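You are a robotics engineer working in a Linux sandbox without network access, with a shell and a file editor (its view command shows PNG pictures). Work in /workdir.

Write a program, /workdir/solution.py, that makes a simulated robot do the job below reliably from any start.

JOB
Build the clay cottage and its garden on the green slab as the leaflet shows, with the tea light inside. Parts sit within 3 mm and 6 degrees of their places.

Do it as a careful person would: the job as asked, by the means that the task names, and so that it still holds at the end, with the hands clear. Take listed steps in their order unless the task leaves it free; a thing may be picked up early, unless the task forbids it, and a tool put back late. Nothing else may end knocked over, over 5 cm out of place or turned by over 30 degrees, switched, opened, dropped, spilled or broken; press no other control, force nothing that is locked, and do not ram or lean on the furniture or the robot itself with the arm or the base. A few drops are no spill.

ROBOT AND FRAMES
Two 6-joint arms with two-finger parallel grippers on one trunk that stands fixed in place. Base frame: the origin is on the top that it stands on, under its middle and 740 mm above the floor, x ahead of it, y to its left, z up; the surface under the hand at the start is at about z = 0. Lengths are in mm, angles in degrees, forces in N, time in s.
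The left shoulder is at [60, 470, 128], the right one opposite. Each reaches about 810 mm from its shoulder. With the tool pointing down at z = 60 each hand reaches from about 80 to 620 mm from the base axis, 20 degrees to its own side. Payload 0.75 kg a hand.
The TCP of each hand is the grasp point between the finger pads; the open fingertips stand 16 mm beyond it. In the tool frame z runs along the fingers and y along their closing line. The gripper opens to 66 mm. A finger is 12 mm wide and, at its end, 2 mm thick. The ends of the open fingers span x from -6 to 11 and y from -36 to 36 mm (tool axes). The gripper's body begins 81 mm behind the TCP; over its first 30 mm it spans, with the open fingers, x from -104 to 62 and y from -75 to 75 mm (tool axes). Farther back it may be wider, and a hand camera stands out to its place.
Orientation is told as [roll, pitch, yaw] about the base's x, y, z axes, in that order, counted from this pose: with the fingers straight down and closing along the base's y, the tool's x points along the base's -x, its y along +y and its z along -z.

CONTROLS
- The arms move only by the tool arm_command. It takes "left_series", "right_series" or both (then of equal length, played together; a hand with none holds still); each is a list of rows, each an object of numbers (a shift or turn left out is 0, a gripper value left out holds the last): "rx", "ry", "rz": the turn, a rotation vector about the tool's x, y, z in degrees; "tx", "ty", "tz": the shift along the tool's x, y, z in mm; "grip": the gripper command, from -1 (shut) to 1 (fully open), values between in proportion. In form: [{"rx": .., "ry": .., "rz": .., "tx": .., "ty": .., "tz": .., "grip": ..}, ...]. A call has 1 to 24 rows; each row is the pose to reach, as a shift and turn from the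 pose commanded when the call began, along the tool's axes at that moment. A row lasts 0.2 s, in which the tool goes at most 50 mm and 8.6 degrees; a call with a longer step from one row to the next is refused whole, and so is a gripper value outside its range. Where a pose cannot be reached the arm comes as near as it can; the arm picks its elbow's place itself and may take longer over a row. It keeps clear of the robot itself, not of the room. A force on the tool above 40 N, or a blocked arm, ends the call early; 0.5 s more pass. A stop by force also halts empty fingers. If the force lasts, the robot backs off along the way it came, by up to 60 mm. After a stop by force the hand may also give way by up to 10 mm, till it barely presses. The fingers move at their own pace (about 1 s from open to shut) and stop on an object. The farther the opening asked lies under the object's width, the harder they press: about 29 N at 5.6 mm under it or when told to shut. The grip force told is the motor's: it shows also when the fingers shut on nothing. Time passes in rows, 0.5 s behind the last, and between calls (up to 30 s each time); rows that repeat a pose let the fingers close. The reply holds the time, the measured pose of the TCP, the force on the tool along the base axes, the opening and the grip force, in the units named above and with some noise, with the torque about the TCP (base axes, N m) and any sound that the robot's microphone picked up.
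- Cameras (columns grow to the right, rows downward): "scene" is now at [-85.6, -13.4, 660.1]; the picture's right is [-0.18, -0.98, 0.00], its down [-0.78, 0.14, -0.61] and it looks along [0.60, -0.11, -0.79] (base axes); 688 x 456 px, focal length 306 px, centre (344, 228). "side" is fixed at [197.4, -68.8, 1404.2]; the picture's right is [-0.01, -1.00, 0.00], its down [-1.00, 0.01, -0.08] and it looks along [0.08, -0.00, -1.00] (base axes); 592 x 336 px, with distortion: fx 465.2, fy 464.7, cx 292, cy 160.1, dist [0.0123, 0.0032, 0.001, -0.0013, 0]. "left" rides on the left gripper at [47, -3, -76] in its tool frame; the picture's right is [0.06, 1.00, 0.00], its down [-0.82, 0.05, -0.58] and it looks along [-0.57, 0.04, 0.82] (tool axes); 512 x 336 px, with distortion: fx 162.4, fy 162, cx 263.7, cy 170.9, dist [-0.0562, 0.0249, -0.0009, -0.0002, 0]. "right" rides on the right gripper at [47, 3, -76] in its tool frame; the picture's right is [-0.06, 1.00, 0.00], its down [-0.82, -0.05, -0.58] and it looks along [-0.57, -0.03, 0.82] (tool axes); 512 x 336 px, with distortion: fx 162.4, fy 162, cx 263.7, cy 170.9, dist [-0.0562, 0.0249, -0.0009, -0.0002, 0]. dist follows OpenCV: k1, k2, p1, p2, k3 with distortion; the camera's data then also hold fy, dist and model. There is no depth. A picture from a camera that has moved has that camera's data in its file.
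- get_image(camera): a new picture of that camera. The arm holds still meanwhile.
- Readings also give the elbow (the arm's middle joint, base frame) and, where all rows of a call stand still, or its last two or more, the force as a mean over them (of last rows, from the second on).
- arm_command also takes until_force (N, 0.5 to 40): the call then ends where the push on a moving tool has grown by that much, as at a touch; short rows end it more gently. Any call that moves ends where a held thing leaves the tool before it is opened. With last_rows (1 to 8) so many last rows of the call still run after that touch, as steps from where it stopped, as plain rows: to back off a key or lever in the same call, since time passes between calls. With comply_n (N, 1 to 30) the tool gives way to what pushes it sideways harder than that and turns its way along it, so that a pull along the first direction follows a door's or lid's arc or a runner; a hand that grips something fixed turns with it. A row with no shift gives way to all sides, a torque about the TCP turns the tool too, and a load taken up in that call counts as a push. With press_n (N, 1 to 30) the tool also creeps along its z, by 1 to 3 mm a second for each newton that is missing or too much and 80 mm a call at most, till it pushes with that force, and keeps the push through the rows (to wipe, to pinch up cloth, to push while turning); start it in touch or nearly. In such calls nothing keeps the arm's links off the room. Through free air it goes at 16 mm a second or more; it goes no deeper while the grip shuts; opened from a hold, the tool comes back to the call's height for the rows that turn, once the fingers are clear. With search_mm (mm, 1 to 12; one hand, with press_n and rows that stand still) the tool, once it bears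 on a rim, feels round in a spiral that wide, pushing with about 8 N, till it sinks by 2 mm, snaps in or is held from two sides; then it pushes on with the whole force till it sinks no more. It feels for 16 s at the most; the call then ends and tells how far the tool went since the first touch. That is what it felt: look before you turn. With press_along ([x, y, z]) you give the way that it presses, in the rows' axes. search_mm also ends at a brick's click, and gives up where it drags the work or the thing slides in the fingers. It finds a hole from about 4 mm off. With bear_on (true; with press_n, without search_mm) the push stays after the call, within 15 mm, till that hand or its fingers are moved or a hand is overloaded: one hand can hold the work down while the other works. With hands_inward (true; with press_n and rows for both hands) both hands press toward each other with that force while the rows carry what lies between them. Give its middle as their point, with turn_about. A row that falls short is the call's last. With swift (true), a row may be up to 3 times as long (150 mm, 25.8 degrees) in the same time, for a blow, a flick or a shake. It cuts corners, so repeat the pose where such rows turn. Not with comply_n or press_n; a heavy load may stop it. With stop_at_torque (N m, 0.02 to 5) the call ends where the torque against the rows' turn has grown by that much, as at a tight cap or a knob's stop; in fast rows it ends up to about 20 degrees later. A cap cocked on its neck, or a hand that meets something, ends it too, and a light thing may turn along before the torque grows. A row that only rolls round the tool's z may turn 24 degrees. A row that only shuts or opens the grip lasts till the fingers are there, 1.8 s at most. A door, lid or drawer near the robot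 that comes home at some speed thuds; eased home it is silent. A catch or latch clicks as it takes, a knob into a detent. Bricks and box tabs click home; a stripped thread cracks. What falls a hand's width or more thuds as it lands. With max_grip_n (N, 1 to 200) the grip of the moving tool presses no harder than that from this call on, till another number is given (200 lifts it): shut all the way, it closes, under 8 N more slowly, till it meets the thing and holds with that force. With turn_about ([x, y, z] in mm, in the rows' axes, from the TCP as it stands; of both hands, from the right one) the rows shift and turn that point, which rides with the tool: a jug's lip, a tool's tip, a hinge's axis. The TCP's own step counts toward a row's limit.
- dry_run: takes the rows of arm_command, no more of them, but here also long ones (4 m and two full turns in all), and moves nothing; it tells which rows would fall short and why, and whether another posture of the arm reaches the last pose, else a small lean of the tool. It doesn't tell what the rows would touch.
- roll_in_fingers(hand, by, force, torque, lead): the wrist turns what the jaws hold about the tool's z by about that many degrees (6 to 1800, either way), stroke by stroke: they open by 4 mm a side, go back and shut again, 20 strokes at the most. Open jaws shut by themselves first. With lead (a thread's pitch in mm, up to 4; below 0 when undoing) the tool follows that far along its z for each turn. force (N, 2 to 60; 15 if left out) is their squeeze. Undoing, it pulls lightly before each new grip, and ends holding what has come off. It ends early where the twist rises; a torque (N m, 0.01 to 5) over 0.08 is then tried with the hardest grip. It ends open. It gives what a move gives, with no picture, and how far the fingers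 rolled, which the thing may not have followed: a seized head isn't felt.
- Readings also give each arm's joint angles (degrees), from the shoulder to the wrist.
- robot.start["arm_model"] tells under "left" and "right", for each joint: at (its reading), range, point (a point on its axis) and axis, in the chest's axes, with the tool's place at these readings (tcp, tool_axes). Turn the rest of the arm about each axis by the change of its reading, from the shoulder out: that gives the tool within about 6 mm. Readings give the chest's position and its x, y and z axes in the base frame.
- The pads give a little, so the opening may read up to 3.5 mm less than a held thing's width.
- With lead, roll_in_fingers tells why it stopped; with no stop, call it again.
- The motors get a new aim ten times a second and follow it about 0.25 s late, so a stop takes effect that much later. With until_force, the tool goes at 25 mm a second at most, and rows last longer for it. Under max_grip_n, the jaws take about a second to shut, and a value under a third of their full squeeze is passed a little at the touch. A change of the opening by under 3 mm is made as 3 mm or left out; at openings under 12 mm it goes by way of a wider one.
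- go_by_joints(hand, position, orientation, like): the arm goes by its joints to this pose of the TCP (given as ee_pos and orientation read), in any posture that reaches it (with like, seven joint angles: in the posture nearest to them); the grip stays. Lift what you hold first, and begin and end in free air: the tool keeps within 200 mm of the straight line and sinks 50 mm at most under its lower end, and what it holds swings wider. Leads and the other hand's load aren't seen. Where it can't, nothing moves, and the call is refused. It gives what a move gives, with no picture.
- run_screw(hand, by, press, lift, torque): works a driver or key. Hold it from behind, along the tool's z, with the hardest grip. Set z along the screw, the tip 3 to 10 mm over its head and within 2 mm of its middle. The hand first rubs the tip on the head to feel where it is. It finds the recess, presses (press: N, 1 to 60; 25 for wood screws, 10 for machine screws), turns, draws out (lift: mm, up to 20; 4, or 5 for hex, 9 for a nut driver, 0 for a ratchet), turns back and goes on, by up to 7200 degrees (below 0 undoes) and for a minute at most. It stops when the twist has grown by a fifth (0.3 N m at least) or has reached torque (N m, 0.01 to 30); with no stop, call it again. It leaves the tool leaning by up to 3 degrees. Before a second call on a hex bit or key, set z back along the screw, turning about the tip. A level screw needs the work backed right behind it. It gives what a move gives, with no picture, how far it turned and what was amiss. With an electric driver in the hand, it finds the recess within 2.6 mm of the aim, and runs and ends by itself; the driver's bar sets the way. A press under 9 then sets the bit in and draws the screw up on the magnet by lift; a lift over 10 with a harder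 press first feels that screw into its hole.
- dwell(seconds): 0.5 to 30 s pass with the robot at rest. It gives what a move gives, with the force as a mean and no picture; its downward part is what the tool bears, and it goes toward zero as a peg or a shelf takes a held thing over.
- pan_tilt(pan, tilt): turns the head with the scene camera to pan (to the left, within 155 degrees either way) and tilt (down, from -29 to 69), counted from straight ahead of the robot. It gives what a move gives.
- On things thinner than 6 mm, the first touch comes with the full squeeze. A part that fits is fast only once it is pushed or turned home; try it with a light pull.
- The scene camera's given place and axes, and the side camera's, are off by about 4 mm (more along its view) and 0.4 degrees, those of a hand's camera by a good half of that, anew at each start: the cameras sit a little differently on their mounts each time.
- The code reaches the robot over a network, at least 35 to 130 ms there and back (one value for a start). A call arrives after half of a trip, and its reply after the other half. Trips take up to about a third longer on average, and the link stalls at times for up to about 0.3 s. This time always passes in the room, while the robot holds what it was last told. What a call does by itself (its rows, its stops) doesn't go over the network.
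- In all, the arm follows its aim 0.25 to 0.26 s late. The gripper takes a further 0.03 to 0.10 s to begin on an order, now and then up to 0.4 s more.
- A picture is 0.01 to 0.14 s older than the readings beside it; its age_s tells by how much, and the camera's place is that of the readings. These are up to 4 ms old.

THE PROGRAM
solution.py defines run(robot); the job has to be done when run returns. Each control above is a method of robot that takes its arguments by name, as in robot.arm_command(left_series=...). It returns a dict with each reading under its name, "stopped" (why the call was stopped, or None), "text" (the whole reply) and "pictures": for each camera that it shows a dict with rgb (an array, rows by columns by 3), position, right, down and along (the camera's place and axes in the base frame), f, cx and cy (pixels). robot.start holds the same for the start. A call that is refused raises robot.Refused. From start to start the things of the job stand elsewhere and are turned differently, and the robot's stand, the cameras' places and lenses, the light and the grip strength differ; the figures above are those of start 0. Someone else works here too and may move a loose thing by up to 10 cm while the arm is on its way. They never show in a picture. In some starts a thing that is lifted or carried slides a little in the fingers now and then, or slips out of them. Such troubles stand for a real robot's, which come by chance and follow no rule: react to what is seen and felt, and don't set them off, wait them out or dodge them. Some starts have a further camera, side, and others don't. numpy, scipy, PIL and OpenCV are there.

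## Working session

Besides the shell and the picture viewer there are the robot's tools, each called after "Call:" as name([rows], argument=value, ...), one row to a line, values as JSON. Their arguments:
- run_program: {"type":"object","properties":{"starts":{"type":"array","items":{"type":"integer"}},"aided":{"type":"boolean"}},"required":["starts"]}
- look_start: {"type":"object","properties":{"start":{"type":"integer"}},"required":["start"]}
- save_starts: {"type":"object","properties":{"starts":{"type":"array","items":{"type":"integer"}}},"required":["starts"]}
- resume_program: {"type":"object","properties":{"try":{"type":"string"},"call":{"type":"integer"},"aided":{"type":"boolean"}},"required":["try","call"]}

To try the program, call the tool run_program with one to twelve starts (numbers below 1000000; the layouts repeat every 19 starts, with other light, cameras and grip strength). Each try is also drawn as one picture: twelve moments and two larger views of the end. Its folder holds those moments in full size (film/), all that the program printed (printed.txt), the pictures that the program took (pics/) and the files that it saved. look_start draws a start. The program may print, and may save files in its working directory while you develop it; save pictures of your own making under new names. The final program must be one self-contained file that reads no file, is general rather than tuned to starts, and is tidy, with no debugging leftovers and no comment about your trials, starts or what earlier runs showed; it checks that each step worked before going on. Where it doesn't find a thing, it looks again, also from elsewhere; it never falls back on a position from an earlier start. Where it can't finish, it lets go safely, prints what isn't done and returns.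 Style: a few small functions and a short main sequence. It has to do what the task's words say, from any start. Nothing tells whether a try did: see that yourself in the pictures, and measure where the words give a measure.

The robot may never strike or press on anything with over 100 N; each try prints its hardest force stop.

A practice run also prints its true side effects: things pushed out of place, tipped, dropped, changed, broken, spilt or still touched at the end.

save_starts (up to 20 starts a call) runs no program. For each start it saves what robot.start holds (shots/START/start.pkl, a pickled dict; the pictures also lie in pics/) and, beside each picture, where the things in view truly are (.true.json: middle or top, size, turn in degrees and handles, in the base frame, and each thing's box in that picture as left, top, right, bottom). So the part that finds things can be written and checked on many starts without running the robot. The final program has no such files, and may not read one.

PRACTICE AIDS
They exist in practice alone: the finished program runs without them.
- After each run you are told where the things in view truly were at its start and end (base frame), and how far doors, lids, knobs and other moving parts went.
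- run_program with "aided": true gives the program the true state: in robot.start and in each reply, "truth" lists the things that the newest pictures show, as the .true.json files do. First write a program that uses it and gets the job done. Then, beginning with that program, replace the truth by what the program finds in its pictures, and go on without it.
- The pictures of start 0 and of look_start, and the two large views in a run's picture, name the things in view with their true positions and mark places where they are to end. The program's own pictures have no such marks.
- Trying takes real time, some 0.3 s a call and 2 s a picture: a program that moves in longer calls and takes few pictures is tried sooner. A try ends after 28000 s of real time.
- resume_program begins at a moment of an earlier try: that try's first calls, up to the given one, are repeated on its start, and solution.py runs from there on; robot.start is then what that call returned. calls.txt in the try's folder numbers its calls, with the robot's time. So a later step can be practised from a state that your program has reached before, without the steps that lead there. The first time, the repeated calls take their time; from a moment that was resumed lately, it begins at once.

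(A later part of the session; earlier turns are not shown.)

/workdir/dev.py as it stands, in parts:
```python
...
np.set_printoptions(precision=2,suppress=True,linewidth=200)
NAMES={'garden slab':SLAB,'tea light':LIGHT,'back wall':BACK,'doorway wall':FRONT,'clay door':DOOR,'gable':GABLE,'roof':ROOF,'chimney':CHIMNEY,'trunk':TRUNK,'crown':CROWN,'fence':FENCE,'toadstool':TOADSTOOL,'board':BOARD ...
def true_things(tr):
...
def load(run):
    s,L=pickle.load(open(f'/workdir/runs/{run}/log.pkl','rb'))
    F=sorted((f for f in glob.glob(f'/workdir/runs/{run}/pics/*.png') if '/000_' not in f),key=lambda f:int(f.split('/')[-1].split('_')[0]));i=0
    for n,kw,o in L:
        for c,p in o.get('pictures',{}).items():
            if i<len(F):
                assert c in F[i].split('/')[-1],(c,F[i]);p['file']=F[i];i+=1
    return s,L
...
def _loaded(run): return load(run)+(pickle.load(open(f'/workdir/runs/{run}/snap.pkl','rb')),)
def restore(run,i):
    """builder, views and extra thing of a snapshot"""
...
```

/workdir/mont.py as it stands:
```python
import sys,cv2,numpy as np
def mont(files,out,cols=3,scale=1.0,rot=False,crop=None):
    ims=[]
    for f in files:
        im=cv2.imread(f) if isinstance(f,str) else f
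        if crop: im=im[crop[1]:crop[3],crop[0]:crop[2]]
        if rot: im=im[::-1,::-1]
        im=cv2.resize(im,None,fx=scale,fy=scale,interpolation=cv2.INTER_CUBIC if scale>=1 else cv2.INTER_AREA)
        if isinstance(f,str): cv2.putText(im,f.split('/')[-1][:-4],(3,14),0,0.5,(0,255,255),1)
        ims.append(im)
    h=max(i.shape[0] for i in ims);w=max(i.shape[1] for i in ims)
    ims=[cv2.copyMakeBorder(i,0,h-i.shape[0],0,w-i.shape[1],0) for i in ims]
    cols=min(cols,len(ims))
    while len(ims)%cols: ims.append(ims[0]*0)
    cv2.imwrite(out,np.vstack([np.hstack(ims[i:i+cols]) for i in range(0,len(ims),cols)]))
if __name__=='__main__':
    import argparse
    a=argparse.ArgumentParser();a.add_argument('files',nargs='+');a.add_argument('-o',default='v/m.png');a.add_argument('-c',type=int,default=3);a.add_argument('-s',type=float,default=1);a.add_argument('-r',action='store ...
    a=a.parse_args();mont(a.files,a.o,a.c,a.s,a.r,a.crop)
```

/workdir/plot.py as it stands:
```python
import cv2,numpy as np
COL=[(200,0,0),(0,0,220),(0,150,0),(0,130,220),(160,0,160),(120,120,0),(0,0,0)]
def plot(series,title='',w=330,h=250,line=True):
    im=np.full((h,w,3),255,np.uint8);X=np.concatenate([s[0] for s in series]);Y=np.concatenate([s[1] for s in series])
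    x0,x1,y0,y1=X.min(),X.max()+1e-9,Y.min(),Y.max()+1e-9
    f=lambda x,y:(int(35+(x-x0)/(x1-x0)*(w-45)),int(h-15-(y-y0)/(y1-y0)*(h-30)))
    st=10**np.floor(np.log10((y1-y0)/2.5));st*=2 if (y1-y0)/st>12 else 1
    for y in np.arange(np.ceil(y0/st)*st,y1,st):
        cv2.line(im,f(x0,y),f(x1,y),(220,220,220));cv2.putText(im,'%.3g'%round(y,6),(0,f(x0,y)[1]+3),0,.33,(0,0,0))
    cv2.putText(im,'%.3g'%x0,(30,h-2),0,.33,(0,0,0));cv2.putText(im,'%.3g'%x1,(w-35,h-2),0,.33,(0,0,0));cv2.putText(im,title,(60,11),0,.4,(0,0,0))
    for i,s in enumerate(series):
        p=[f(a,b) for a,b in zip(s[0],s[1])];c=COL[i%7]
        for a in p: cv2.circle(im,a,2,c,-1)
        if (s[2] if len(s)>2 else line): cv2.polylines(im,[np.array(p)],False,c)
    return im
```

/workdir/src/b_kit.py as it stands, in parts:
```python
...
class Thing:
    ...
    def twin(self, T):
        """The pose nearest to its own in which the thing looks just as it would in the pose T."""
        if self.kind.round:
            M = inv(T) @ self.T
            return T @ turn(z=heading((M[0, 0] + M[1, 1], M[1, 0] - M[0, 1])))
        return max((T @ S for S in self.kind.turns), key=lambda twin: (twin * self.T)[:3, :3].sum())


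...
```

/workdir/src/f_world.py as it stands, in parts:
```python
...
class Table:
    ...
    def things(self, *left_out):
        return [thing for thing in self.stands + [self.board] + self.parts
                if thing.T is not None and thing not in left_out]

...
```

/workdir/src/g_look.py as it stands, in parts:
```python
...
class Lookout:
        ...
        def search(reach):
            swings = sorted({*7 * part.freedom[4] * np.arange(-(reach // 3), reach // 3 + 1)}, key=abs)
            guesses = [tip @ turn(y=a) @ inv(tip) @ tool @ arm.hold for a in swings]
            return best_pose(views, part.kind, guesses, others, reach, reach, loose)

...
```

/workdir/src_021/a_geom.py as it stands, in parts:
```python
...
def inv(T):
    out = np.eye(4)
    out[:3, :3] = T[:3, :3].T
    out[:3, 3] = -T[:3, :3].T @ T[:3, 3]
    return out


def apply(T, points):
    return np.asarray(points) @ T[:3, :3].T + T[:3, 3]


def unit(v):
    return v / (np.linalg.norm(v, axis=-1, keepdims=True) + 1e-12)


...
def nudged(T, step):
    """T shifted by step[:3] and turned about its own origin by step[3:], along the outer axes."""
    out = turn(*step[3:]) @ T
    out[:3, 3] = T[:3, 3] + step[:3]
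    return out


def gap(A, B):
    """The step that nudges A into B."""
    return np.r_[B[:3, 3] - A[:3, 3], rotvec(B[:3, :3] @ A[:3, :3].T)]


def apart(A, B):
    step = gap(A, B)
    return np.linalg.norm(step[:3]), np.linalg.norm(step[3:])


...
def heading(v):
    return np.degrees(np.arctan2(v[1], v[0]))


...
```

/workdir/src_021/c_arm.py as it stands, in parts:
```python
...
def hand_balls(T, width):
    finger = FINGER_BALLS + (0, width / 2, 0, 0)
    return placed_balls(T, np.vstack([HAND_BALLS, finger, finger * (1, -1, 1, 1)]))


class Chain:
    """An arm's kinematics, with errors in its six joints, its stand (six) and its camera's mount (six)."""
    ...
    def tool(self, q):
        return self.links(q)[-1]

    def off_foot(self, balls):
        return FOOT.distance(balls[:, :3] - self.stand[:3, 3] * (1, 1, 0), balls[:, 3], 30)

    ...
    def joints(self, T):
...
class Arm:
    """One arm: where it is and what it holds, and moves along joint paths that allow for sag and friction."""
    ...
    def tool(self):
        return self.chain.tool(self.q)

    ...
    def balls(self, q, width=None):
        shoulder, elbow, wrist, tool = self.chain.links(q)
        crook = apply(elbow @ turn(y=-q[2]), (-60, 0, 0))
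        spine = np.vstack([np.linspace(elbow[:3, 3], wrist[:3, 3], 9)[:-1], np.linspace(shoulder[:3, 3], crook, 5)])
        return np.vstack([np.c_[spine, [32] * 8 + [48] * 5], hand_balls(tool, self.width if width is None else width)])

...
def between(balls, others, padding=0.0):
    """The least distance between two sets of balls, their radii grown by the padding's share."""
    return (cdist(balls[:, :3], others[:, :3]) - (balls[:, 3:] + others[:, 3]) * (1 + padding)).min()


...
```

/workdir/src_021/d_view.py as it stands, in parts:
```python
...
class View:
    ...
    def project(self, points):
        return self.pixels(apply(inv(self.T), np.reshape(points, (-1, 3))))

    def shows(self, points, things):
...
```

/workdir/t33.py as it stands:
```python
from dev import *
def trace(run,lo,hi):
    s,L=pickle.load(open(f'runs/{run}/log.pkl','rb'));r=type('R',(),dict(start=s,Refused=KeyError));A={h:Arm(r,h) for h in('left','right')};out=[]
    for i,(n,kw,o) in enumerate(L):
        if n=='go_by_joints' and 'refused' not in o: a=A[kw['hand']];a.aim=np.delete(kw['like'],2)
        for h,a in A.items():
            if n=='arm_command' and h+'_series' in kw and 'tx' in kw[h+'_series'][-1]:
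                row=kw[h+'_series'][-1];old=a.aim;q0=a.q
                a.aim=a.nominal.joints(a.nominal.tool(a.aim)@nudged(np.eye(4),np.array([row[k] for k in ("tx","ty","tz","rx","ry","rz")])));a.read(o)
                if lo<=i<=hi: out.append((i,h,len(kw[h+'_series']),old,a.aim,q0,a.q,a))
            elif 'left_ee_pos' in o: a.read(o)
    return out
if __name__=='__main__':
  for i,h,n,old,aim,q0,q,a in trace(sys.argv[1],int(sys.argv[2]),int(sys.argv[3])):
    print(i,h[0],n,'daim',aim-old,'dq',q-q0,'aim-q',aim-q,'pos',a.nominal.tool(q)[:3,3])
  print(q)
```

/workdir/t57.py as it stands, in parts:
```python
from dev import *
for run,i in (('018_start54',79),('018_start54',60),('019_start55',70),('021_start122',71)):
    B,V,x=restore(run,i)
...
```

```bash
cd /workdir && cat > t58.py <<'EOF'
from dev import *
from t33 import trace
import re
D=[]
for run in sorted(r for r in os.listdir('runs') if r[:3] in('017','018','019','020','021','022')):
    try: s,L=pickle.load(open(f'runs/{run}/log.pkl','rb'))
    except: continue
    for i,h,n,old,aim,q0,q,a in trace(run,0,len(L)):
        txt=L[i][2].get('text','');m=re.search(r"row (\d+): the arm would meet the robot's body; short by ([\d.]+)",txt)
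        rows=L[i][1].get(h+'_series')
        if not rows or 'tx' not in rows[0]: continue
        Ts=[a.nominal.tool(old)]+[a.nominal.tool(old)@nudged(np.eye(4),np.array([row[k] for k in ("tx","ty","tz","rx","ry","rz")])) for row in rows]
        if m:
            k=int(m[1]);g=gap(Ts[k],Ts[k-1]);T=nudged(Ts[k],g*min(1,float(m[2])/max(1e-3,np.linalg.norm(g[:3]))));D.append((run,i,h,1,T,a.width,Ts[k]))
        elif np.linalg.norm(Ts[-1][:3,3]-a.nominal.stand[:3,3]*(1,1,0))<190 and 'reach' not in txt: D.append((run,i,h,0,Ts[-1],a.width,Ts[-1]))
pickle.dump(D,open('foot.pkl','wb'))
EOF
python t58.py; cat > t59.py <<'EOF'
from dev import *
D=pickle.load(open('foot.pkl','rb'));R=[]
for run,i,h,hit,T,w,T2 in D:
    c=Chain(1 if h=='right' else -1);b=hand_balls(T2,w);d=[c.off_foot(x[None]) for x in b];k=np.argmin(d);q=c.joints(T2)
    A=Arm.__new__(Arm);A.chain=c;A.width=w;f,u,hd=np.split(A.balls(q),(8,13))
    p=b[k,:3]-c.stand[:3,3]*(1,1,0)
    if hit or min(d)<9: R.append((round(min(d),1),'HIT' if hit else '   ',run,i,'ball',k,p.round(),'az %.0f'%heading(p),'T',T2[:3,3].round(),q.round(),'w',w,'up %.0f fo %.0f'%(between(hd,u),between(hd[:1],f))))
for r in sorted(R,key=lambda r:r[0]): print(*r)
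EOF
python t59.py
```

```text
-10.5     020_start101 468 ball 49 [109.  19.  49.] az 10 T [ 195. -422.   40.] [  -8.   -3.  144.   20.   74. -156.] w 65.9 up 68 fo 45
-10.4     020_start101 467 ball 53 [111.  17.  53.] az 9 T [ 195. -421.   37.] [  -8.   -2.  144.   21.   73. -156.] w 65.9 up 69 fo 45
-7.4     020_start101 470 ball 29 [108.  28.  60.] az 14 T [ 198. -424.   71.] [  -8.   -8.  141.   19.   81. -153.] w 65.9 up 65 fo 40
-6.9 HIT 022_start139 685 ball 53 [112.  30.  55.] az 15 T [ 192. -405.   38.] [   5.   -8.  146.   17.   68. -151.] w 66.0 up 68 fo 49
-6.1 HIT 022_start144 658 ball 107 [86. 79. 81.] az 43 T [ 192. -395.   51.] [ 58.  -9. 146. -22.  72. 152.] w 65.9 up 64 fo 46
-6.0 HIT 017_start23 891 ball 91 [103.  51.  50.] az 26 T [ 197. -435.   46.] [ 33.  -8. 144. -14.  72. 158.] w 66.1 up 65 fo 45
-5.7 HIT 021_start119 679 ball 65 [90. 75. 92.] az 40 T [ 151. -351.   48.] [  40.  -17.  148.   11.   65. -142.] w 65.9 up 60 fo 53
-5.7 HIT 022_start137 762 ball 95 [104.  50.  50.] az 26 T [ 199. -438.   41.] [ 32.  -7. 144. -14.  71. 157.] w 66.0 up 67 fo 46
-4.4 HIT 019_start61 840 ball 91 [104.  52.  50.] az 26 T [ 198. -436.   46.] [ 31.  -8. 144. -13.  73. 159.] w 65.8 up 64 fo 44
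-3.3 HIT 022_start139 706 ball 65 [118.  23.  89.] az 11 T [ 194. -405.   45.] [  17.  -18.  148.    8.   64. -146.] w 66.0 up 54 fo 53
-1.8     017_start23 831 ball 99 [97. 73. 54.] az 37 T [ 197. -393.   39.] [ 61.  -2. 144. -26.  72. 153.] w 66.1 up 71 fo 46
-1.7     021_start128 624 ball 69 [117.  43.  87.] az 20 T [ 180. -373.   38.] [  13.   -7.  146.   21.   69. -158.] w 65.8 up 71 fo 47
-1.4     021_start128 623 ball 69 [117.  43.  88.] az 20 T [ 180. -373.   39.] [  13.   -7.  146.   21.   69. -158.] w 65.8 up 71 fo 47
-1.1     021_start128 622 ball 69 [118.  42.  88.] az 20 T [ 181. -374.   40.] [  13.   -7.  145.   21.   69. -158.] w 65.8 up 71 fo 47
-0.9 HIT 017_start23 903 ball 75 [87. 78. 75.] az 42 T [ 179. -373.   80.] [ 71.  10. 134. -24.  96. 161.] w 66.1 up 77 fo 18
-0.9 HIT 019_start61 734 ball 111 [93. 81. 84.] az 41 T [ 199. -394.   41.] [ 41. -17. 148. -11.  61. 142.] w 65.8 up 63 fo 56
-0.9     021_start119 701 ball 45 [85. 84. 50.] az 45 T [ 151. -349.   45.] [  31.   -6.  143.   17.   73. -153.] w 65.9 up 74 fo 46
-0.8     021_start114 649 ball 53 [113.  46.  53.] az 22 T [ 180. -385.   36.] [  18.   -7.  144.   13.   69. -157.] w 65.9 up 67 fo 47
-0.8     021_start128 621 ball 69 [118.  42.  89.] az 20 T [ 181. -374.   40.] [  13.   -8.  145.   21.   69. -158.] w 65.8 up 71 fo 47
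-0.6     017_start23 829 ball 99 [98. 74. 54.] az 37 T [ 198. -392.   38.] [ 61.  -1. 144. -26.  72. 152.] w 66.1 up 72 fo 46
-0.6     021_start119 700 ball 49 [88. 83. 53.] az 43 T [ 151. -349.   43.] [  31.   -5.  143.   17.   72. -153.] w 65.9 up 75 fo 46
-0.6     021_start128 620 ball 69 [118.  42.  89.] az 20 T [ 182. -374.   41.] [  13.   -8.  145.   21.   69. -159.] w 65.8 up 72 fo 47
-0.5     021_start128 619 ball 69 [119.  42.  88.] az 19 T [ 181. -374.   40.] [  13.   -7.  145.   21.   69. -159.] w 65.8 up 72 fo 47
-0.1     017_start23 830 ball 99 [99. 74. 56.] az 37 T [ 199. -391.   40.] [ 60.  -2. 144. -26.  72. 152.] w 66.1 up 72 fo 46
-0.1     022_start137 721 ball 99 [95. 78. 51.] az 40 T [ 196. -384.   39.] [ 76.  17. 140. -34.  84. 164.] w 66.0 up 81 fo 31
0.4     017_start23 828 ball 95 [100.  73.  50.] az 36 T [ 198. -390.   41.] [ 61.  -2. 144. -25.  73. 153.] w 66.1 up 74 fo 46
0.5     022_start137 720 ball 95 [99. 74. 50.] az 37 T [ 196. -384.   42.] [ 76.  16. 140. -34.  85. 164.] w 66.0 up 81 fo 31
0.6     019_start61 752 ball 111 [92. 85. 80.] az 43 T [ 198. -392.   38.] [ 54.  -7. 145. -21.  68. 149.] w 65.8 up 70 fo 50
0.9     022_start137 718 ball 99 [96. 79. 51.] az 39 T [ 197. -384.   38.] [ 76.  17. 140. -34.  84. 164.] w 66.0 up 82 fo 31
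1.1     022_start137 719 ball 99 [95. 79. 54.] az 40 T [ 196. -384.   41.] [ 76.  16. 140. -34.  85. 164.] w 66.0 up 81 fo 31
1.2     022_start136 728 ball 69 [110.  63.  90.] az 30 T [ 181. -360.   35.] [  31.  -16.  148.   11.   58. -141.] w 65.9 up 66 fo 57
1.3     021_start115 659 ball 53 [114.  48.  53.] az 23 T [ 185. -383.   38.] [  14.   -7.  144.   17.   69. -156.] w 65.7 up 72 fo 47
1.6     018_start42 753 ball 75 [86. 82. 76.] az 43 T [ 178. -369.   81.] [ 72.  10. 133. -24.  96. 161.] w 66.1 up 80 fo 17
1.7     017_start23 833 ball 99 [98. 74. 87.] az 37 T [ 199. -391.   72.] [ 60.  -9. 142. -25.  79. 149.] w 66.1 up 68 fo 43
1.8     017_start22 1217 ball 69 [110.  64.  90.] az 30 T [ 181. -360.   35.] [  32.  -16.  148.   10.   58. -140.] w 65.8 up 66 fo 57
1.8     021_start115 660 ball 65 [121.  40.  81.] az 18 T [ 186. -383.   40.] [  14.   -7.  144.   17.   69. -156.] w 65.7 up 72 fo 47
2.0     019_start41 713 ball 69 [111.  63.  91.] az 30 T [ 181. -361.   36.] [  32.  -16.  148.    9.   58. -140.] w 65.8 up 66 fo 57
2.1     019_start41 714 ball 69 [110.  62.  93.] az 29 T [ 182. -362.   38.] [  32.  -17.  148.    9.   59. -140.] w 65.8 up 65 fo 57
2.2     017_start23 914 ball 2 [116.  16. 125.] az 8 T [ 197. -441.   31.] [ 17. -13. 149.  -4.  63. -11.] w 66.1 up 58 fo 90
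2.4     017_start23 827 ball 91 [100.  74.  49.] az 37 T [ 196. -386.   45.] [ 62.  -2. 143. -25.  74. 152.] w 66.1 up 76 fo 45
2.5     019_start61 852 ball 75 [90. 79. 76.] az 41 T [ 182. -371.   82.] [ 71.  10. 133. -25.  96. 161.] w 65.8 up 80 fo 18
2.7     021_start128 685 ball 65 [126. -14.  88.] az -6 T [ 217. -445.   49.] [ -15.  -11.  145.   20.   69. -156.] w 65.8 up 73 fo 47
2.9     019_start61 727 ball 103 [ 73. 102.  90.] az 54 T [ 177. -361.   72.] [ 83.   9. 139. -31.  90. 159.] w 65.8 up 76 fo 25
2.9     021_start128 611 ball 36 [ 46. 114.  50.] az 68 T [ 132. -329.   50.] [ 88.   7. 135. -19.  84. -18.] w 65.8 up 90 fo 84
3.0     021_start128 566 ball 95 [ 39. 119.  67.] az 72 T [ 130. -327.   59.] [101.  11. 137. -29.  88. 162.] w 65.8 up 83 fo 27
3.1     021_start114 651 ball 29 [109.  53.  58.] az 26 T [ 184. -384.   70.] [  19.  -13.  141.   12.   77. -154.] w 65.9 up 74 fo 43
3.5     020_start101 460 ball 29 [123.   2.  59.] az 1 T [ 219. -461.   64.] [ -28.   13.  133.   25.   93. -162.] w 65.9 up 89 fo 21
3.5     020_start101 465 ball 29 [121.  13.  59.] az 6 T [ 212. -439.   69.] [ -11.   -5.  138.   18.   81. -155.] w 65.9 up 79 fo 38
3.5     022_start144 651 ball 79 [100.  72.  73.] az 36 T [ 191. -381.   81.] [ 68.  -0. 138. -27.  88. 159.] w 65.9 up 76 fo 28
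3.6     017_start23 902 ball 77 [92. 78. 89.] az 40 T [ 185. -375.   93.] [ 65.   2. 133. -22.  94. 143.] w 66.1 up 75 fo 30
3.6     020_start105 501 ball 2 [111.  52. 117.] az 25 T [ 190. -404.   23.] [ 31. -11. 148.  -4.  60.  -5.] w 65.9 up 62 fo 91
3.6     021_start119 677 ball 53 [94. 80. 93.] az 40 T [ 158. -350.   76.] [  39.  -22.  144.    9.   71. -141.] w 65.9 up 64 fo 50
3.7     022_start137 774 ball 29 [123.  -1.  71.] az -1 T [ 218. -464.   81.] [ -29.   -1.  137.   24.   88. -161.] w 66.0 up 79 fo 27
4.0     017_start22 1216 ball 69 [111.  63.  94.] az 30 T [ 182. -360.   39.] [  32.  -16.  148.    9.   59. -140.] w 65.8 up 67 fo 57
4.1     021_start119 703 ball 29 [84. 88. 66.] az 46 T [ 156. -348.   77.] [  31.  -11.  140.   16.   80. -150.] w 65.9 up 74 fo 42
4.1     022_start137 784 ball 2 [116.  18. 131.] az 9 T [ 202. -437.   38.] [ 15. -16. 148.  -1.  62. -10.] w 66.0 up 58 fo 90
4.1     022_start144 656 ball 95 [90. 85. 85.] az 43 T [ 189. -380.   78.] [ 60. -13. 142. -20.  78. 152.] w 65.9 up 69 fo 42
4.2     019_start61 861 ball 2 [117.  15. 130.] az 7 T [ 200. -437.   37.] [ 17. -16. 149.  -3.  62. -15.] w 65.8 up 58 fo 90
4.3     019_start61 860 ball 2 [117.  15. 130.] az 7 T [ 200. -437.   37.] [ 17. -16. 149.  -3.  63. -15.] w 65.8 up 58 fo 90
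4.3     021_start119 670 ball 101 [ 45. 116.  92.] az 69 T [ 144. -334.   90.] [ 99.  -4. 141. -31.  88. 157.] w 65.9 up 66 fo 30
4.4     017_start23 915 ball 2 [118.  17. 127.] az 8 T [ 200. -441.   33.] [ 18. -14. 148.  -5.  63. -10.] w 66.1 up 59 fo 90
4.5     022_start137 783 ball 2 [117.  18. 131.] az 9 T [ 202. -437.   38.] [ 15. -16. 148.  -1.  63. -10.] w 66.0 up 58 fo 90
4.6     022_start137 782 ball 2 [117.  18. 129.] az 9 T [ 202. -437.   37.] [ 15. -15. 148.  -1.  62. -10.] w 66.0 up 59 fo 90
4.7     022_start137 723 ball 95 [99. 77. 79.] az 38 T [ 196. -381.   71.] [ 76.  10. 140. -34.  90. 160.] w 66.0 up 75 fo 25
4.8     021_start119 691 ball 92 [ 57. 110.  89.] az 63 T [ 144. -334.   91.] [ 98.  -5. 141. -31.  88. 157.] w 65.9 up 66 fo 30
4.9     019_start61 833 ball 75 [111.  54.  58.] az 26 T [ 207. -408.   64.] [ 53.  14. 132. -23.  94. 163.] w 65.8 up 91 fo 20
5.4     017_start23 913 ball 2 [117.  17. 132.] az 8 T [ 201. -440.   39.] [ 18. -16. 148.  -4.  64. -11.] w 66.1 up 58 fo 90
5.4     018_start42 806 ball 99 [ 75. 103.  83.] az 54 T [ 175. -355.   70.] [ 84.  10. 137. -31.  91. 159.] w 66.1 up 80 fo 25
5.4     021_start120 770 ball 29 [121.  24.  62.] az 11 T [ 217. -439.   68.] [ -24.   10.  136.   28.   91. -160.] w 65.5 up 83 fo 24
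5.5     018_start42 795 ball 99 [ 75. 103.  84.] az 54 T [ 175. -355.   71.] [ 84.  10. 137. -31.  91. 159.] w 66.1 up 80 fo 25
5.6     017_start23 912 ball 52 [113.  58.  49.] az 27 T [ 200. -441.   39.] [ 18. -14. 147.  -5.  65. -11.] w 66.1 up 61 fo 90
5.6     021_start120 707 ball 29 [121.  25.  62.] az 11 T [ 217. -439.   68.] [ -24.   10.  136.   28.   91. -160.] w 65.5 up 83 fo 24
5.7     019_start61 754 ball 99 [99. 80. 88.] az 39 T [ 199. -388.   72.] [ 54. -13. 142. -19.  75. 146.] w 65.8 up 71 fo 46
5.7     021_start128 626 ball 53 [113.  56.  88.] az 26 T [ 186. -375.   75.] [  13.  -13.  142.   20.   77. -156.] w 65.8 up 72 fo 42
5.8     017_start22 1215 ball 65 [113.  65.  89.] az 30 T [ 183. -361.   45.] [  32.  -17.  147.    9.   61. -140.] w 65.8 up 69 fo 56
5.8     018_start42 731 ball 99 [ 76. 104.  82.] az 54 T [ 175. -355.   69.] [ 84.  10. 137. -31.  90. 159.] w 66.1 up 81 fo 25
5.8     021_start120 781 ball 29 [122.  25.  63.] az 12 T [ 218. -438.   68.] [ -24.   10.  136.   28.   91. -160.] w 65.5 up 83 fo 24
5.9     018_start42 784 ball 99 [ 75. 104.  82.] az 54 T [ 175. -355.   69.] [ 84.  10. 137. -31.  90. 159.] w 66.1 up 81 fo 25
5.9     021_start120 696 ball 29 [122.  25.  63.] az 12 T [ 218. -438.   69.] [ -24.   10.  136.   28.   91. -160.] w 65.5 up 83 fo 24
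6.0     019_start61 851 ball 78 [95. 79. 89.] az 40 T [ 189. -375.   93.] [ 64.   2. 133. -22.  94. 138.] w 65.8 up 78 fo 34
6.1     018_start42 742 ball 99 [ 75. 104.  83.] az 54 T [ 175. -354.   69.] [ 84.  10. 137. -31.  90. 159.] w 66.1 up 81 fo 25
6.1     021_start120 718 ball 29 [122.  24.  63.] az 11 T [ 218. -439.   68.] [ -24.   10.  136.   28.   91. -160.] w 65.5 up 84 fo 24
6.2     021_start120 759 ball 29 [122.  25.  63.] az 12 T [ 218. -438.   68.] [ -24.   10.  136.   28.   91. -160.] w 65.5 up 84 fo 24
6.2     022_start144 668 ball 75 [98. 76. 85.] az 38 T [ 189. -373.   88.] [ 66.  -1. 135. -23.  90. 145.] w 65.9 up 78 fo 33
6.4     019_start61 745 ball 99 [ 78. 102.  84.] az 53 T [ 177. -356.   71.] [ 84.   9. 138. -31.  90. 159.] w 65.8 up 80 fo 26
6.4     022_start139 683 ball 29 [122.  28.  60.] az 13 T [ 207. -417.   73.] [   1.  -13.  141.   15.   76. -151.] w 66.0 up 74 fo 44
6.5     021_start115 662 ball 53 [118.  48.  87.] az 22 T [ 189. -383.   72.] [  14.  -13.  141.   16.   77. -154.] w 65.7 up 75 fo 43
6.6     017_start23 916 ball 2 [120.  17. 127.] az 8 T [ 202. -441.   34.] [ 17. -14. 148.  -5.  63. -10.] w 66.1 up 61 fo 90
7.0     017_start23 917 ball 2 [121.  16. 127.] az 8 T [ 202. -442.   33.] [ 17. -13. 148.  -5.  63. -11.] w 66.1 up 62 fo 90
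7.0     020_start105 479 ball 86 [122.  36.  48.] az 17 T [ 186. -396.   50.] [ 26. -11. 143.   3.  71.  13.] w 65.9 up 75 fo 88
7.1     018_start42 720 ball 95 [ 75. 104.  89.] az 54 T [ 171. -350.   80.] [ 85.   9. 136. -30.  93. 158.] w 66.1 up 81 fo 22
7.1     018_start42 730 ball 78 [93. 83. 72.] az 42 T [ 183. -363.   70.] [ 69.   8. 133. -23.  91. 129.] w 66.1 up 85 fo 43
7.2     018_start42 783 ball 78 [94. 83. 72.] az 42 T [ 183. -363.   70.] [ 69.   8. 133. -23.  91. 129.] w 66.1 up 86 fo 43
7.4     018_start42 741 ball 78 [93. 83. 73.] az 42 T [ 183. -363.   71.] [ 69.   8. 133. -23.  91. 129.] w 66.1 up 86 fo 43
7.4     018_start42 772 ball 32 [93. 85. 69.] az 42 T [ 183. -363.   71.] [ 69.   4. 135. -22.  88. -22.] w 66.1 up 85 fo 82
7.4     018_start42 773 ball 32 [93. 85. 69.] az 42 T [ 183. -363.   71.] [ 69.   4. 135. -22.  88. -22.] w 66.1 up 85 fo 82
7.5     018_start42 816 ball 32 [93. 85. 69.] az 42 T [ 183. -363.   71.] [ 69.   4. 135. -22.  88. -22.] w 66.1 up 85 fo 82
7.5     018_start42 817 ball 32 [93. 85. 69.] az 42 T [ 183. -363.   71.] [ 69.   4. 135. -22.  88. -22.] w 66.1 up 85 fo 82
7.6     017_start23 889 ball 75 [112.  57.  60.] az 27 T [ 206. -423.   72.] [ 34. -10. 139. -12.  79. 157.] w 66.1 up 78 fo 40
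7.6     021_start115 656 ball 29 [107.  65.  86.] az 32 T [ 198. -385.   90.] [  20.  -16.  138.   10.   79. -111.] w 65.7 up 74 fo 56
7.7     017_start23 882 ball 29 [126.  -9.  67.] az -4 T [ 213. -458.   81.] [ -14.  -12.  139.   14.   81. -161.] w 66.1 up 76 fo 36
7.7     019_start61 744 ball 78 [95. 82. 73.] az 41 T [ 185. -364.   71.] [ 69.   7. 134. -23.  91. 129.] w 65.8 up 86 fo 43
7.9     021_start128 687 ball 49 [129.  -1.  88.] az -1 T [ 220. -447.   82.] [ -15.  -16.  142.   19.   77. -154.] w 65.8 up 72 fo 43
8.0     017_start23 918 ball 2 [121.  16. 130.] az 8 T [ 204. -441.   36.] [ 17. -14. 148.  -5.  63. -11.] w 66.1 up 62 fo 90
8.0     020_start101 459 ball 32 [127.   4.  68.] az 2 T [ 223. -453.   65.] [ -16.   11.  130.   18.   92. -130.] w 65.9 up 89 fo 41
8.0     021_start115 649 ball 75 [92. 86. 71.] az 43 T [ 183. -363.   72.] [ 65.   1. 135. -19.  86. 139.] w 65.7 up 84 fo 41
8.0     021_start128 565 ball 75 [ 57. 112.  72.] az 63 T [ 135. -326.   75.] [ 92.   2. 135. -23.  88. 145.] w 65.8 up 82 fo 35
8.1     021_start115 650 ball 75 [87. 91. 64.] az 46 T [ 179. -361.   74.] [ 71.   2. 136. -22.  88. 160.] w 65.7 up 86 fo 28
8.2     021_start119 681 ball 49 [98. 83. 90.] az 40 T [ 163. -349.   81.] [  38.  -21.  143.    9.   73. -142.] w 65.9 up 69 fo 49
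8.3     019_start47 792 ball 60 [ 15. 131.  48.] az 83 T [ 119. -345.   26.] [ 75.  -4. 145.  -7.  68.   0.] w 66.0 up 69 fo 89
8.3     019_start61 838 ball 75 [112.  59.  61.] az 28 T [ 205. -422.   73.] [ 33. -11. 139. -12.  79. 159.] w 65.8 up 76 fo 39
8.3     022_start144 669 ball 75 [97. 81. 82.] az 40 T [ 187. -370.   92.] [ 70.  -1. 136. -25.  91. 159.] w 65.9 up 79 fo 25
8.6     022_start137 760 ball 75 [113.  58.  62.] az 27 T [ 207. -421.   73.] [ 34. -10. 139. -12.  79. 156.] w 66.0 up 81 fo 40
8.7     021_start128 575 ball 69 [94. 95. 92.] az 46 T [ 161. -324.   40.] [  39.  -15.  147.   17.   58. -140.] w 65.8 up 68 fo 58
8.8     022_start139 704 ball 53 [126.  26.  92.] az 12 T [ 202. -408.   75.] [  16.  -21.  143.    7.   71. -146.] w 66.0 up 71 fo 48
8.9     019_start61 726 ball 98 [ 81. 100.  90.] az 51 T [ 181. -359.   86.] [ 77.   0. 137. -28.  89. 142.] w 65.8 up 77 fo 36
9.0     022_start144 650 ball 80 [104.  74.  90.] az 36 T [ 195. -378.   96.] [ 64.  -8. 137. -24.  87. 142.] w 65.9 up 76 fo 38
```

```bash
cd /workdir && sed -i "s/T,a.width,Ts\[k\]/T,L[i][2][h+'_gripper_width'],Ts[k]/; s/Ts\[-1\],a.width,Ts\[-1\]/Ts[-1],L[i][2][h+'_gripper_width'],Ts[-1]/" t58.py && python t58.py && sed -i 's/min(d)<9/min(d)<4.3/' t59.py && python t59.py | cut -c1-170
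```

```text
-0.9 HIT 017_start23 903 ball 75 [87. 78. 75.] az 42 T [ 179. -373.   80.] [ 71.  10. 134. -24.  96. 161.] w 66.1 up 77 fo 18
-0.2     020_start101 468 ball 49 [118.  29.  49.] az 14 T [ 195. -422.   40.] [  -8.   -3.  144.   20.   74. -156.] w 39.0 up 72 fo 45
0.2     020_start101 467 ball 53 [120.  26.  53.] az 12 T [ 195. -421.   37.] [  -8.   -2.  144.   21.   73. -156.] w 39.0 up 73 fo 45
0.6 HIT 019_start61 840 ball 91 [113.  46.  49.] az 22 T [ 198. -436.   46.] [ 31.  -8. 144. -13.  73. 159.] w 46.1 up 64 fo 44
1.5 HIT 017_start23 891 ball 91 [115.  44.  49.] az 21 T [ 197. -435.   46.] [ 33.  -8. 144. -14.  72. 158.] w 38.9 up 65 fo 45
1.5 HIT 022_start139 706 ball 65 [122.  33.  89.] az 15 T [ 194. -405.   45.] [  17.  -18.  148.    8.   64. -146.] w 46.0 up 54 fo 53
1.6     018_start42 753 ball 75 [86. 82. 76.] az 43 T [ 178. -369.   81.] [ 72.  10. 133. -24.  96. 161.] w 66.1 up 80 fo 17
2.0 HIT 022_start137 762 ball 95 [116.  44.  50.] az 21 T [ 199. -438.   41.] [ 32.  -7. 144. -14.  71. 157.] w 38.8 up 67 fo 46
2.2     017_start23 914 ball 2 [116.  16. 125.] az 8 T [ 197. -441.   31.] [ 17. -13. 149.  -4.  63. -11.] w 46.1 up 58 fo 90
2.4     019_start61 852 ball 75 [90. 79. 76.] az 41 T [ 182. -371.   82.] [ 71.  10. 133. -25.  96. 161.] w 66.0 up 80 fo 18
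2.5 HIT 022_start139 685 ball 57 [121.  39.  62.] az 18 T [ 192. -405.   38.] [   5.   -8.  146.   17.   68. -151.] w 39.0 up 69 fo 49
2.9     019_start61 727 ball 103 [ 73. 102.  90.] az 54 T [ 177. -361.   72.] [ 83.   9. 139. -31.  90. 159.] w 65.8 up 76 fo 25
2.9     021_start128 611 ball 36 [ 46. 114.  50.] az 68 T [ 132. -329.   50.] [ 88.   7. 135. -19.  84. -18.] w 65.8 up 90 fo 84
3.1     021_start128 566 ball 95 [ 40. 119.  67.] az 72 T [ 130. -327.   59.] [101.  11. 137. -29.  88. 162.] w 65.5 up 83 fo 27
3.5     020_start101 460 ball 29 [123.   2.  59.] az 1 T [ 219. -461.   64.] [ -28.   13.  133.   25.   93. -162.] w 65.9 up 89 fo 21
3.6     017_start23 902 ball 77 [92. 78. 89.] az 40 T [ 185. -375.   93.] [ 65.   2. 133. -22.  94. 143.] w 66.1 up 75 fo 30
3.6     020_start105 501 ball 2 [111.  52. 117.] az 25 T [ 190. -404.   23.] [ 31. -11. 148.  -4.  60.  -5.] w 33.0 up 62 fo 91
3.6 HIT 021_start119 679 ball 65 [91. 88. 92.] az 44 T [ 151. -351.   48.] [  40.  -17.  148.   11.   65. -142.] w 38.9 up 60 fo 53
3.7     022_start144 651 ball 79 [100.  72.  73.] az 36 T [ 191. -381.   81.] [ 68.  -0. 138. -27.  88. 159.] w 65.5 up 76 fo 28
3.8     022_start137 774 ball 29 [123.  -1.  71.] az -0 T [ 218. -464.   81.] [ -29.   -1.  137.   24.   88. -161.] w 65.8 up 79 fo 27
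4.1     022_start137 784 ball 2 [116.  18. 131.] az 9 T [ 202. -437.   38.] [ 15. -16. 148.  -1.  62. -10.] w 45.8 up 58 fo 90
4.2     019_start61 861 ball 2 [117.  15. 130.] az 7 T [ 200. -437.   37.] [ 17. -16. 149.  -3.  62. -15.] w 46.1 up 58 fo 90
4.3     021_start119 670 ball 101 [ 45. 116.  92.] az 69 T [ 144. -334.   90.] [ 99.  -4. 141. -31.  88. 157.] w 65.9 up 66 fo 30
4.4 HIT 022_start144 658 ball 111 [97. 85. 90.] az 41 T [ 192. -395.   51.] [ 58.  -9. 146. -22.  72. 152.] w 39.2 up 64 fo 46
5.4 HIT 019_start61 734 ball 115 [101.  81.  95.] az 39 T [ 199. -394.   41.] [ 41. -17. 148. -11.  61. 142.] w 45.6 up 63 fo 56
```

```bash
cd /workdir && ls v | head -50; ls | tr '\n' ' '
```

```text
a.png
b.png
c.png
col.pkl
dry.pkl
left.pkl
left2.pkl
m.png
m1.png
right.pkl
sc0.png
sc12.png
sc18.png
sc6.png
__pycache__ dev.py dr.py drops.py ev.py fitlib.py foot.pkl harness.py ins.py mk.sh mock mock.py models.py mont.py moves.pkl mv.py nv.py o1 par.sh pics plot.py rep.py runs sh.py shots solution.py src src_013 src_016 src_017 src_019 src_021 start0 t1.py t10.py t11.py t12.py t13.py t14.py t15.py t16.py t17.py t18.py t19.py t2.py t20.py t21.py t22.py t23.py t24.py t25.py t26.py t27.py t28.py t29.py t3.py t30.py t31.py t32.py t33.py t34.py t35.py t36.py t37.py t38.py t39.py t4.py t40.py t41.py t42.py t43.py t44.py t45.py t46.py t47.py t48.py t49.py t5.py t50.py t51.py t52.py t53.py t54.py t55.py t56.py t57.py t58.py t59.py t6.py t7.py t8.py t9.py t_rect.py v x1.py x2.py x3.py x4.py x5.py x6.py x7.py xlib.py 
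```

View /workdir/runs/022_start139/film.png

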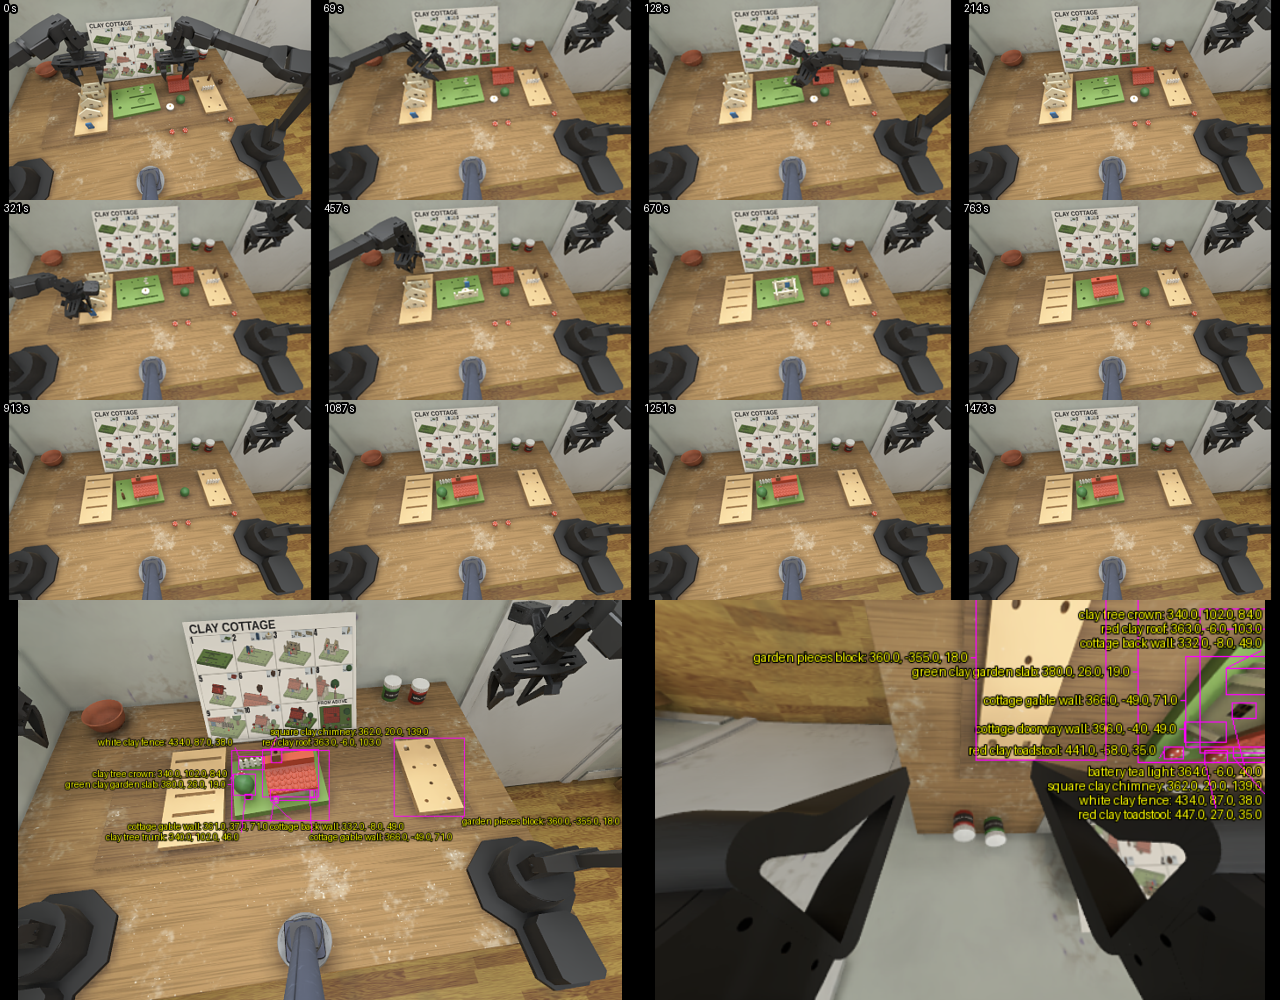

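```bash
cd /workdir && cat > t60.py <<'EOF'
from dev import *
ims={}
for run in sorted(r for r in os.listdir('runs') if r[:3] in('021','022')):
    n=int(run.split('start')[1])%19
    if n in ims: continue
    B,V,_=restore(run,2);v=V[0];_loaded.cache_clear() if 0 else 0
    c=v.project(apply(B.table.board.T,[(-215,335,290),(235,335,290),(235,195,-9),(-215,195,-9)]))
    H=cv2.getPerspectiveTransform(np.float32(c),np.float32([(0,0),(600,0),(600,420),(0,420)]))
    ims[n]=cv2.warpPerspective(v.image.astype(np.uint8)[...,::-1],H,(600,420),flags=cv2.INTER_CUBIC)
pickle.dump(ims,open('leaf.pkl','wb'))
mont([cv2.resize(ims[k],(390,273),interpolation=cv2.INTER_AREA) for k in sorted(ims)],'v/m.png',4)
EOF
python t60.py
```

```text
(no output)
```

View /workdir/v/m.png

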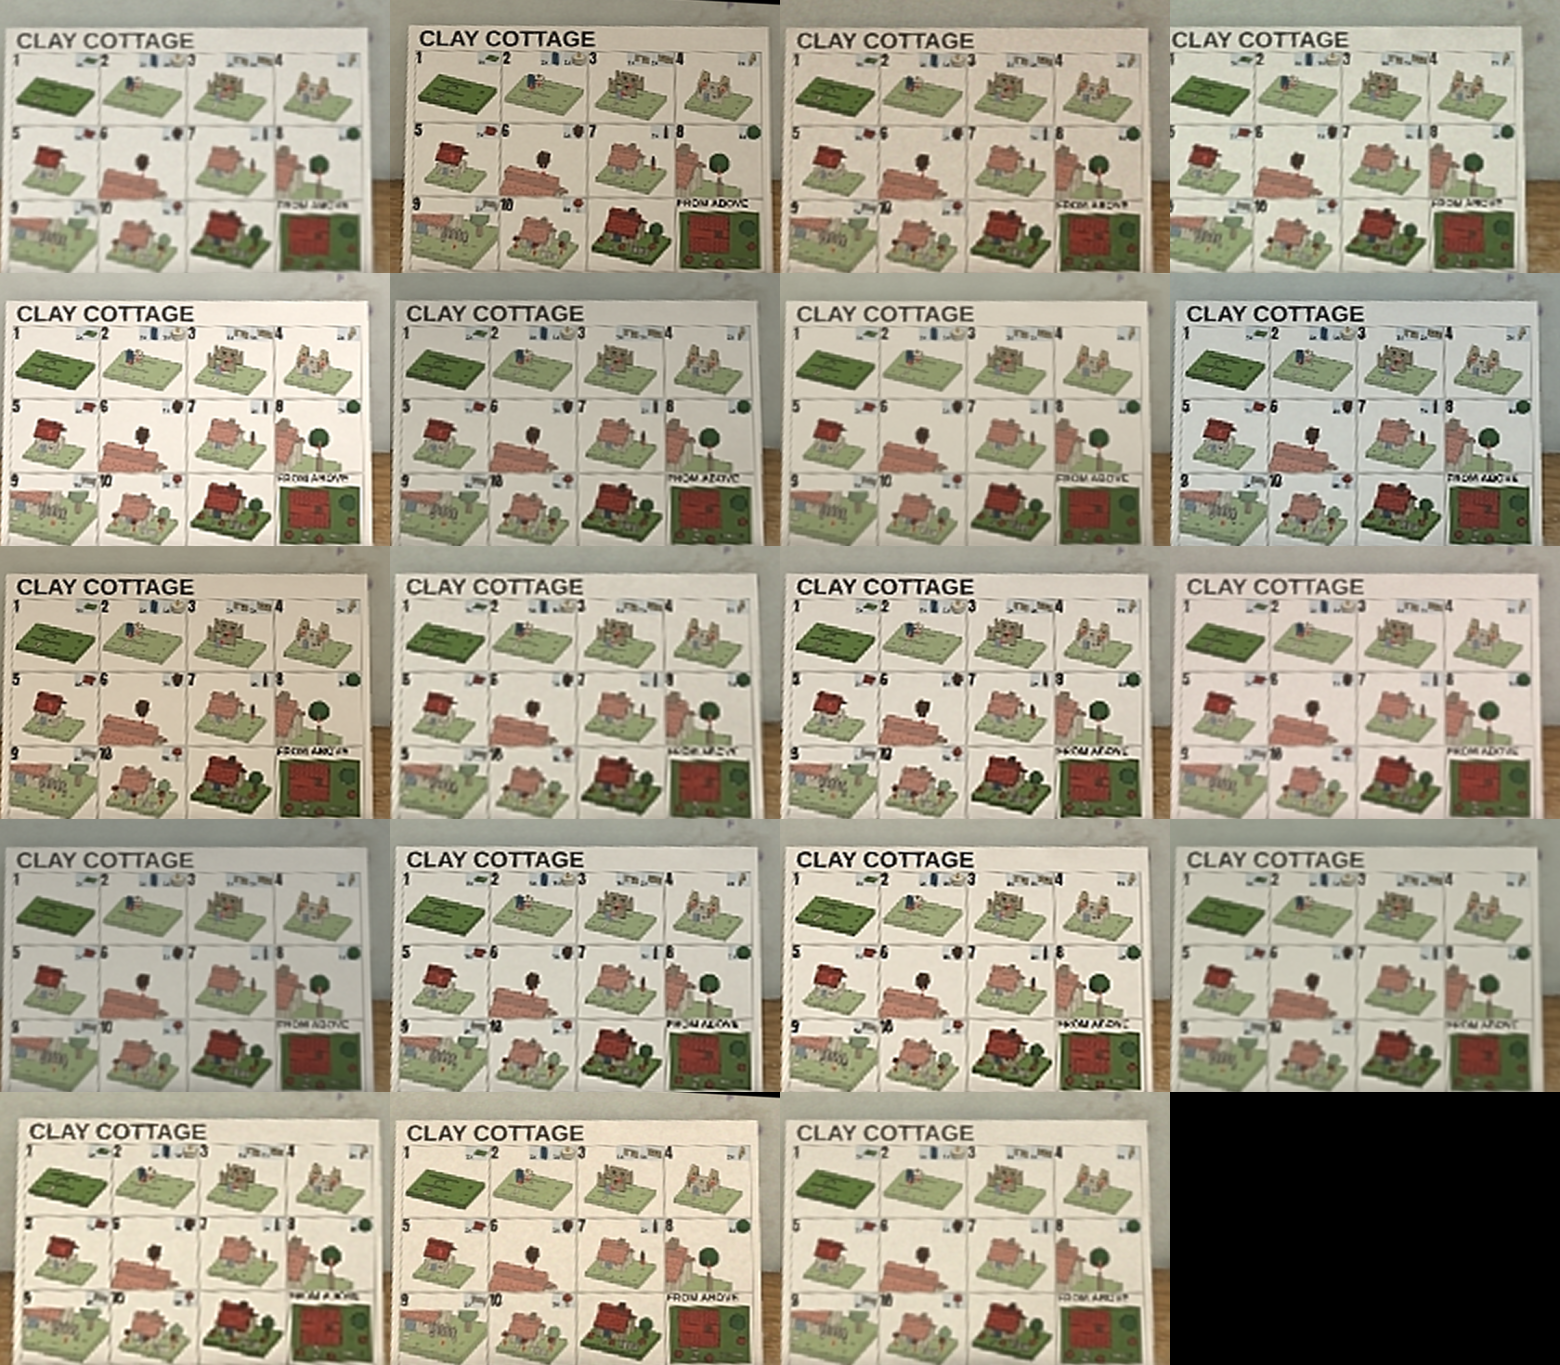

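```bash
cd /workdir && cat > t61.py <<'EOF'
# rectified, averaged faces of the plates, both sides, by true yaw
from dev import *
acc={}
for run in ('022_start137','022_start139','022_start142','022_start144','022_start150','022_start151','021_start121','021_start122'):
    s,L,S=_loaded(run)
    for i,sn in enumerate(S):
        if not sn['extra'] or sn['extra'][0] not in('door','back wall','gable','fence','doorway wall'): continue
        B,V,x=restore(run,i);th=B.table.things();same=[t for t in th if t.kind is x.kind]
        if same: th.remove(min(same,key=lambda t:apart(t.T,x.T)[0]))
        for v in V:
            tt=[t for t in true_things(v.truth or []) if t.kind is x.kind]
            if not tt: continue
            t=min(tt,key=lambda t:apart(t.T,x.T)[0]);T=t.twin(x.T)
            eye=apply(inv(T),v.T[:3,3])-x.solid.middle;side=np.sign(eye[1]);w=abs(unit(eye)[1])/np.linalg.norm(eye)**2
            X,Z=np.meshgrid(np.arange(-60,60,.33),np.arange(88,-3,-.33));P=apply(T,np.c_[-side*X.ravel(),np.full(X.size,side*(x.solid.high[1]+.3)),Z.ravel()])
            ok=v.shows(P[::1],th).reshape(X.shape);im=cv2.remap(np.float32(v.image),np.float32(v.project(P)).reshape(*X.shape,2),None,cv2.INTER_CUBIC)
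            a=acc.setdefault((x.kind.name,side),[0,0]);W=(ok*(w*1e4)**3)[...,None];a[0]=a[0]+im*W;a[1]=a[1]+W
ims=[]
for k in sorted(acc):
    im=np.ascontiguousarray((acc[k][0]/(acc[k][1]+1e-9)*1.3).clip(0,255).astype(np.uint8)[...,::-1]);cv2.putText(im,'%s %d'%k,(4,14),0,.5,(0,255,255));ims.append(im)
mont(ims,'v/m.png',4)
EOF
time python t61.py
```

```text
Traceback (most recent call last):
  File "/workdir/t61.py", line 5, in <module>
    s,L,S=_loaded(run)
          ^^^^^^^
NameError: name '_loaded' is not defined

real	0m0.432s
user	0m0.618s
sys	0m0.012s
```

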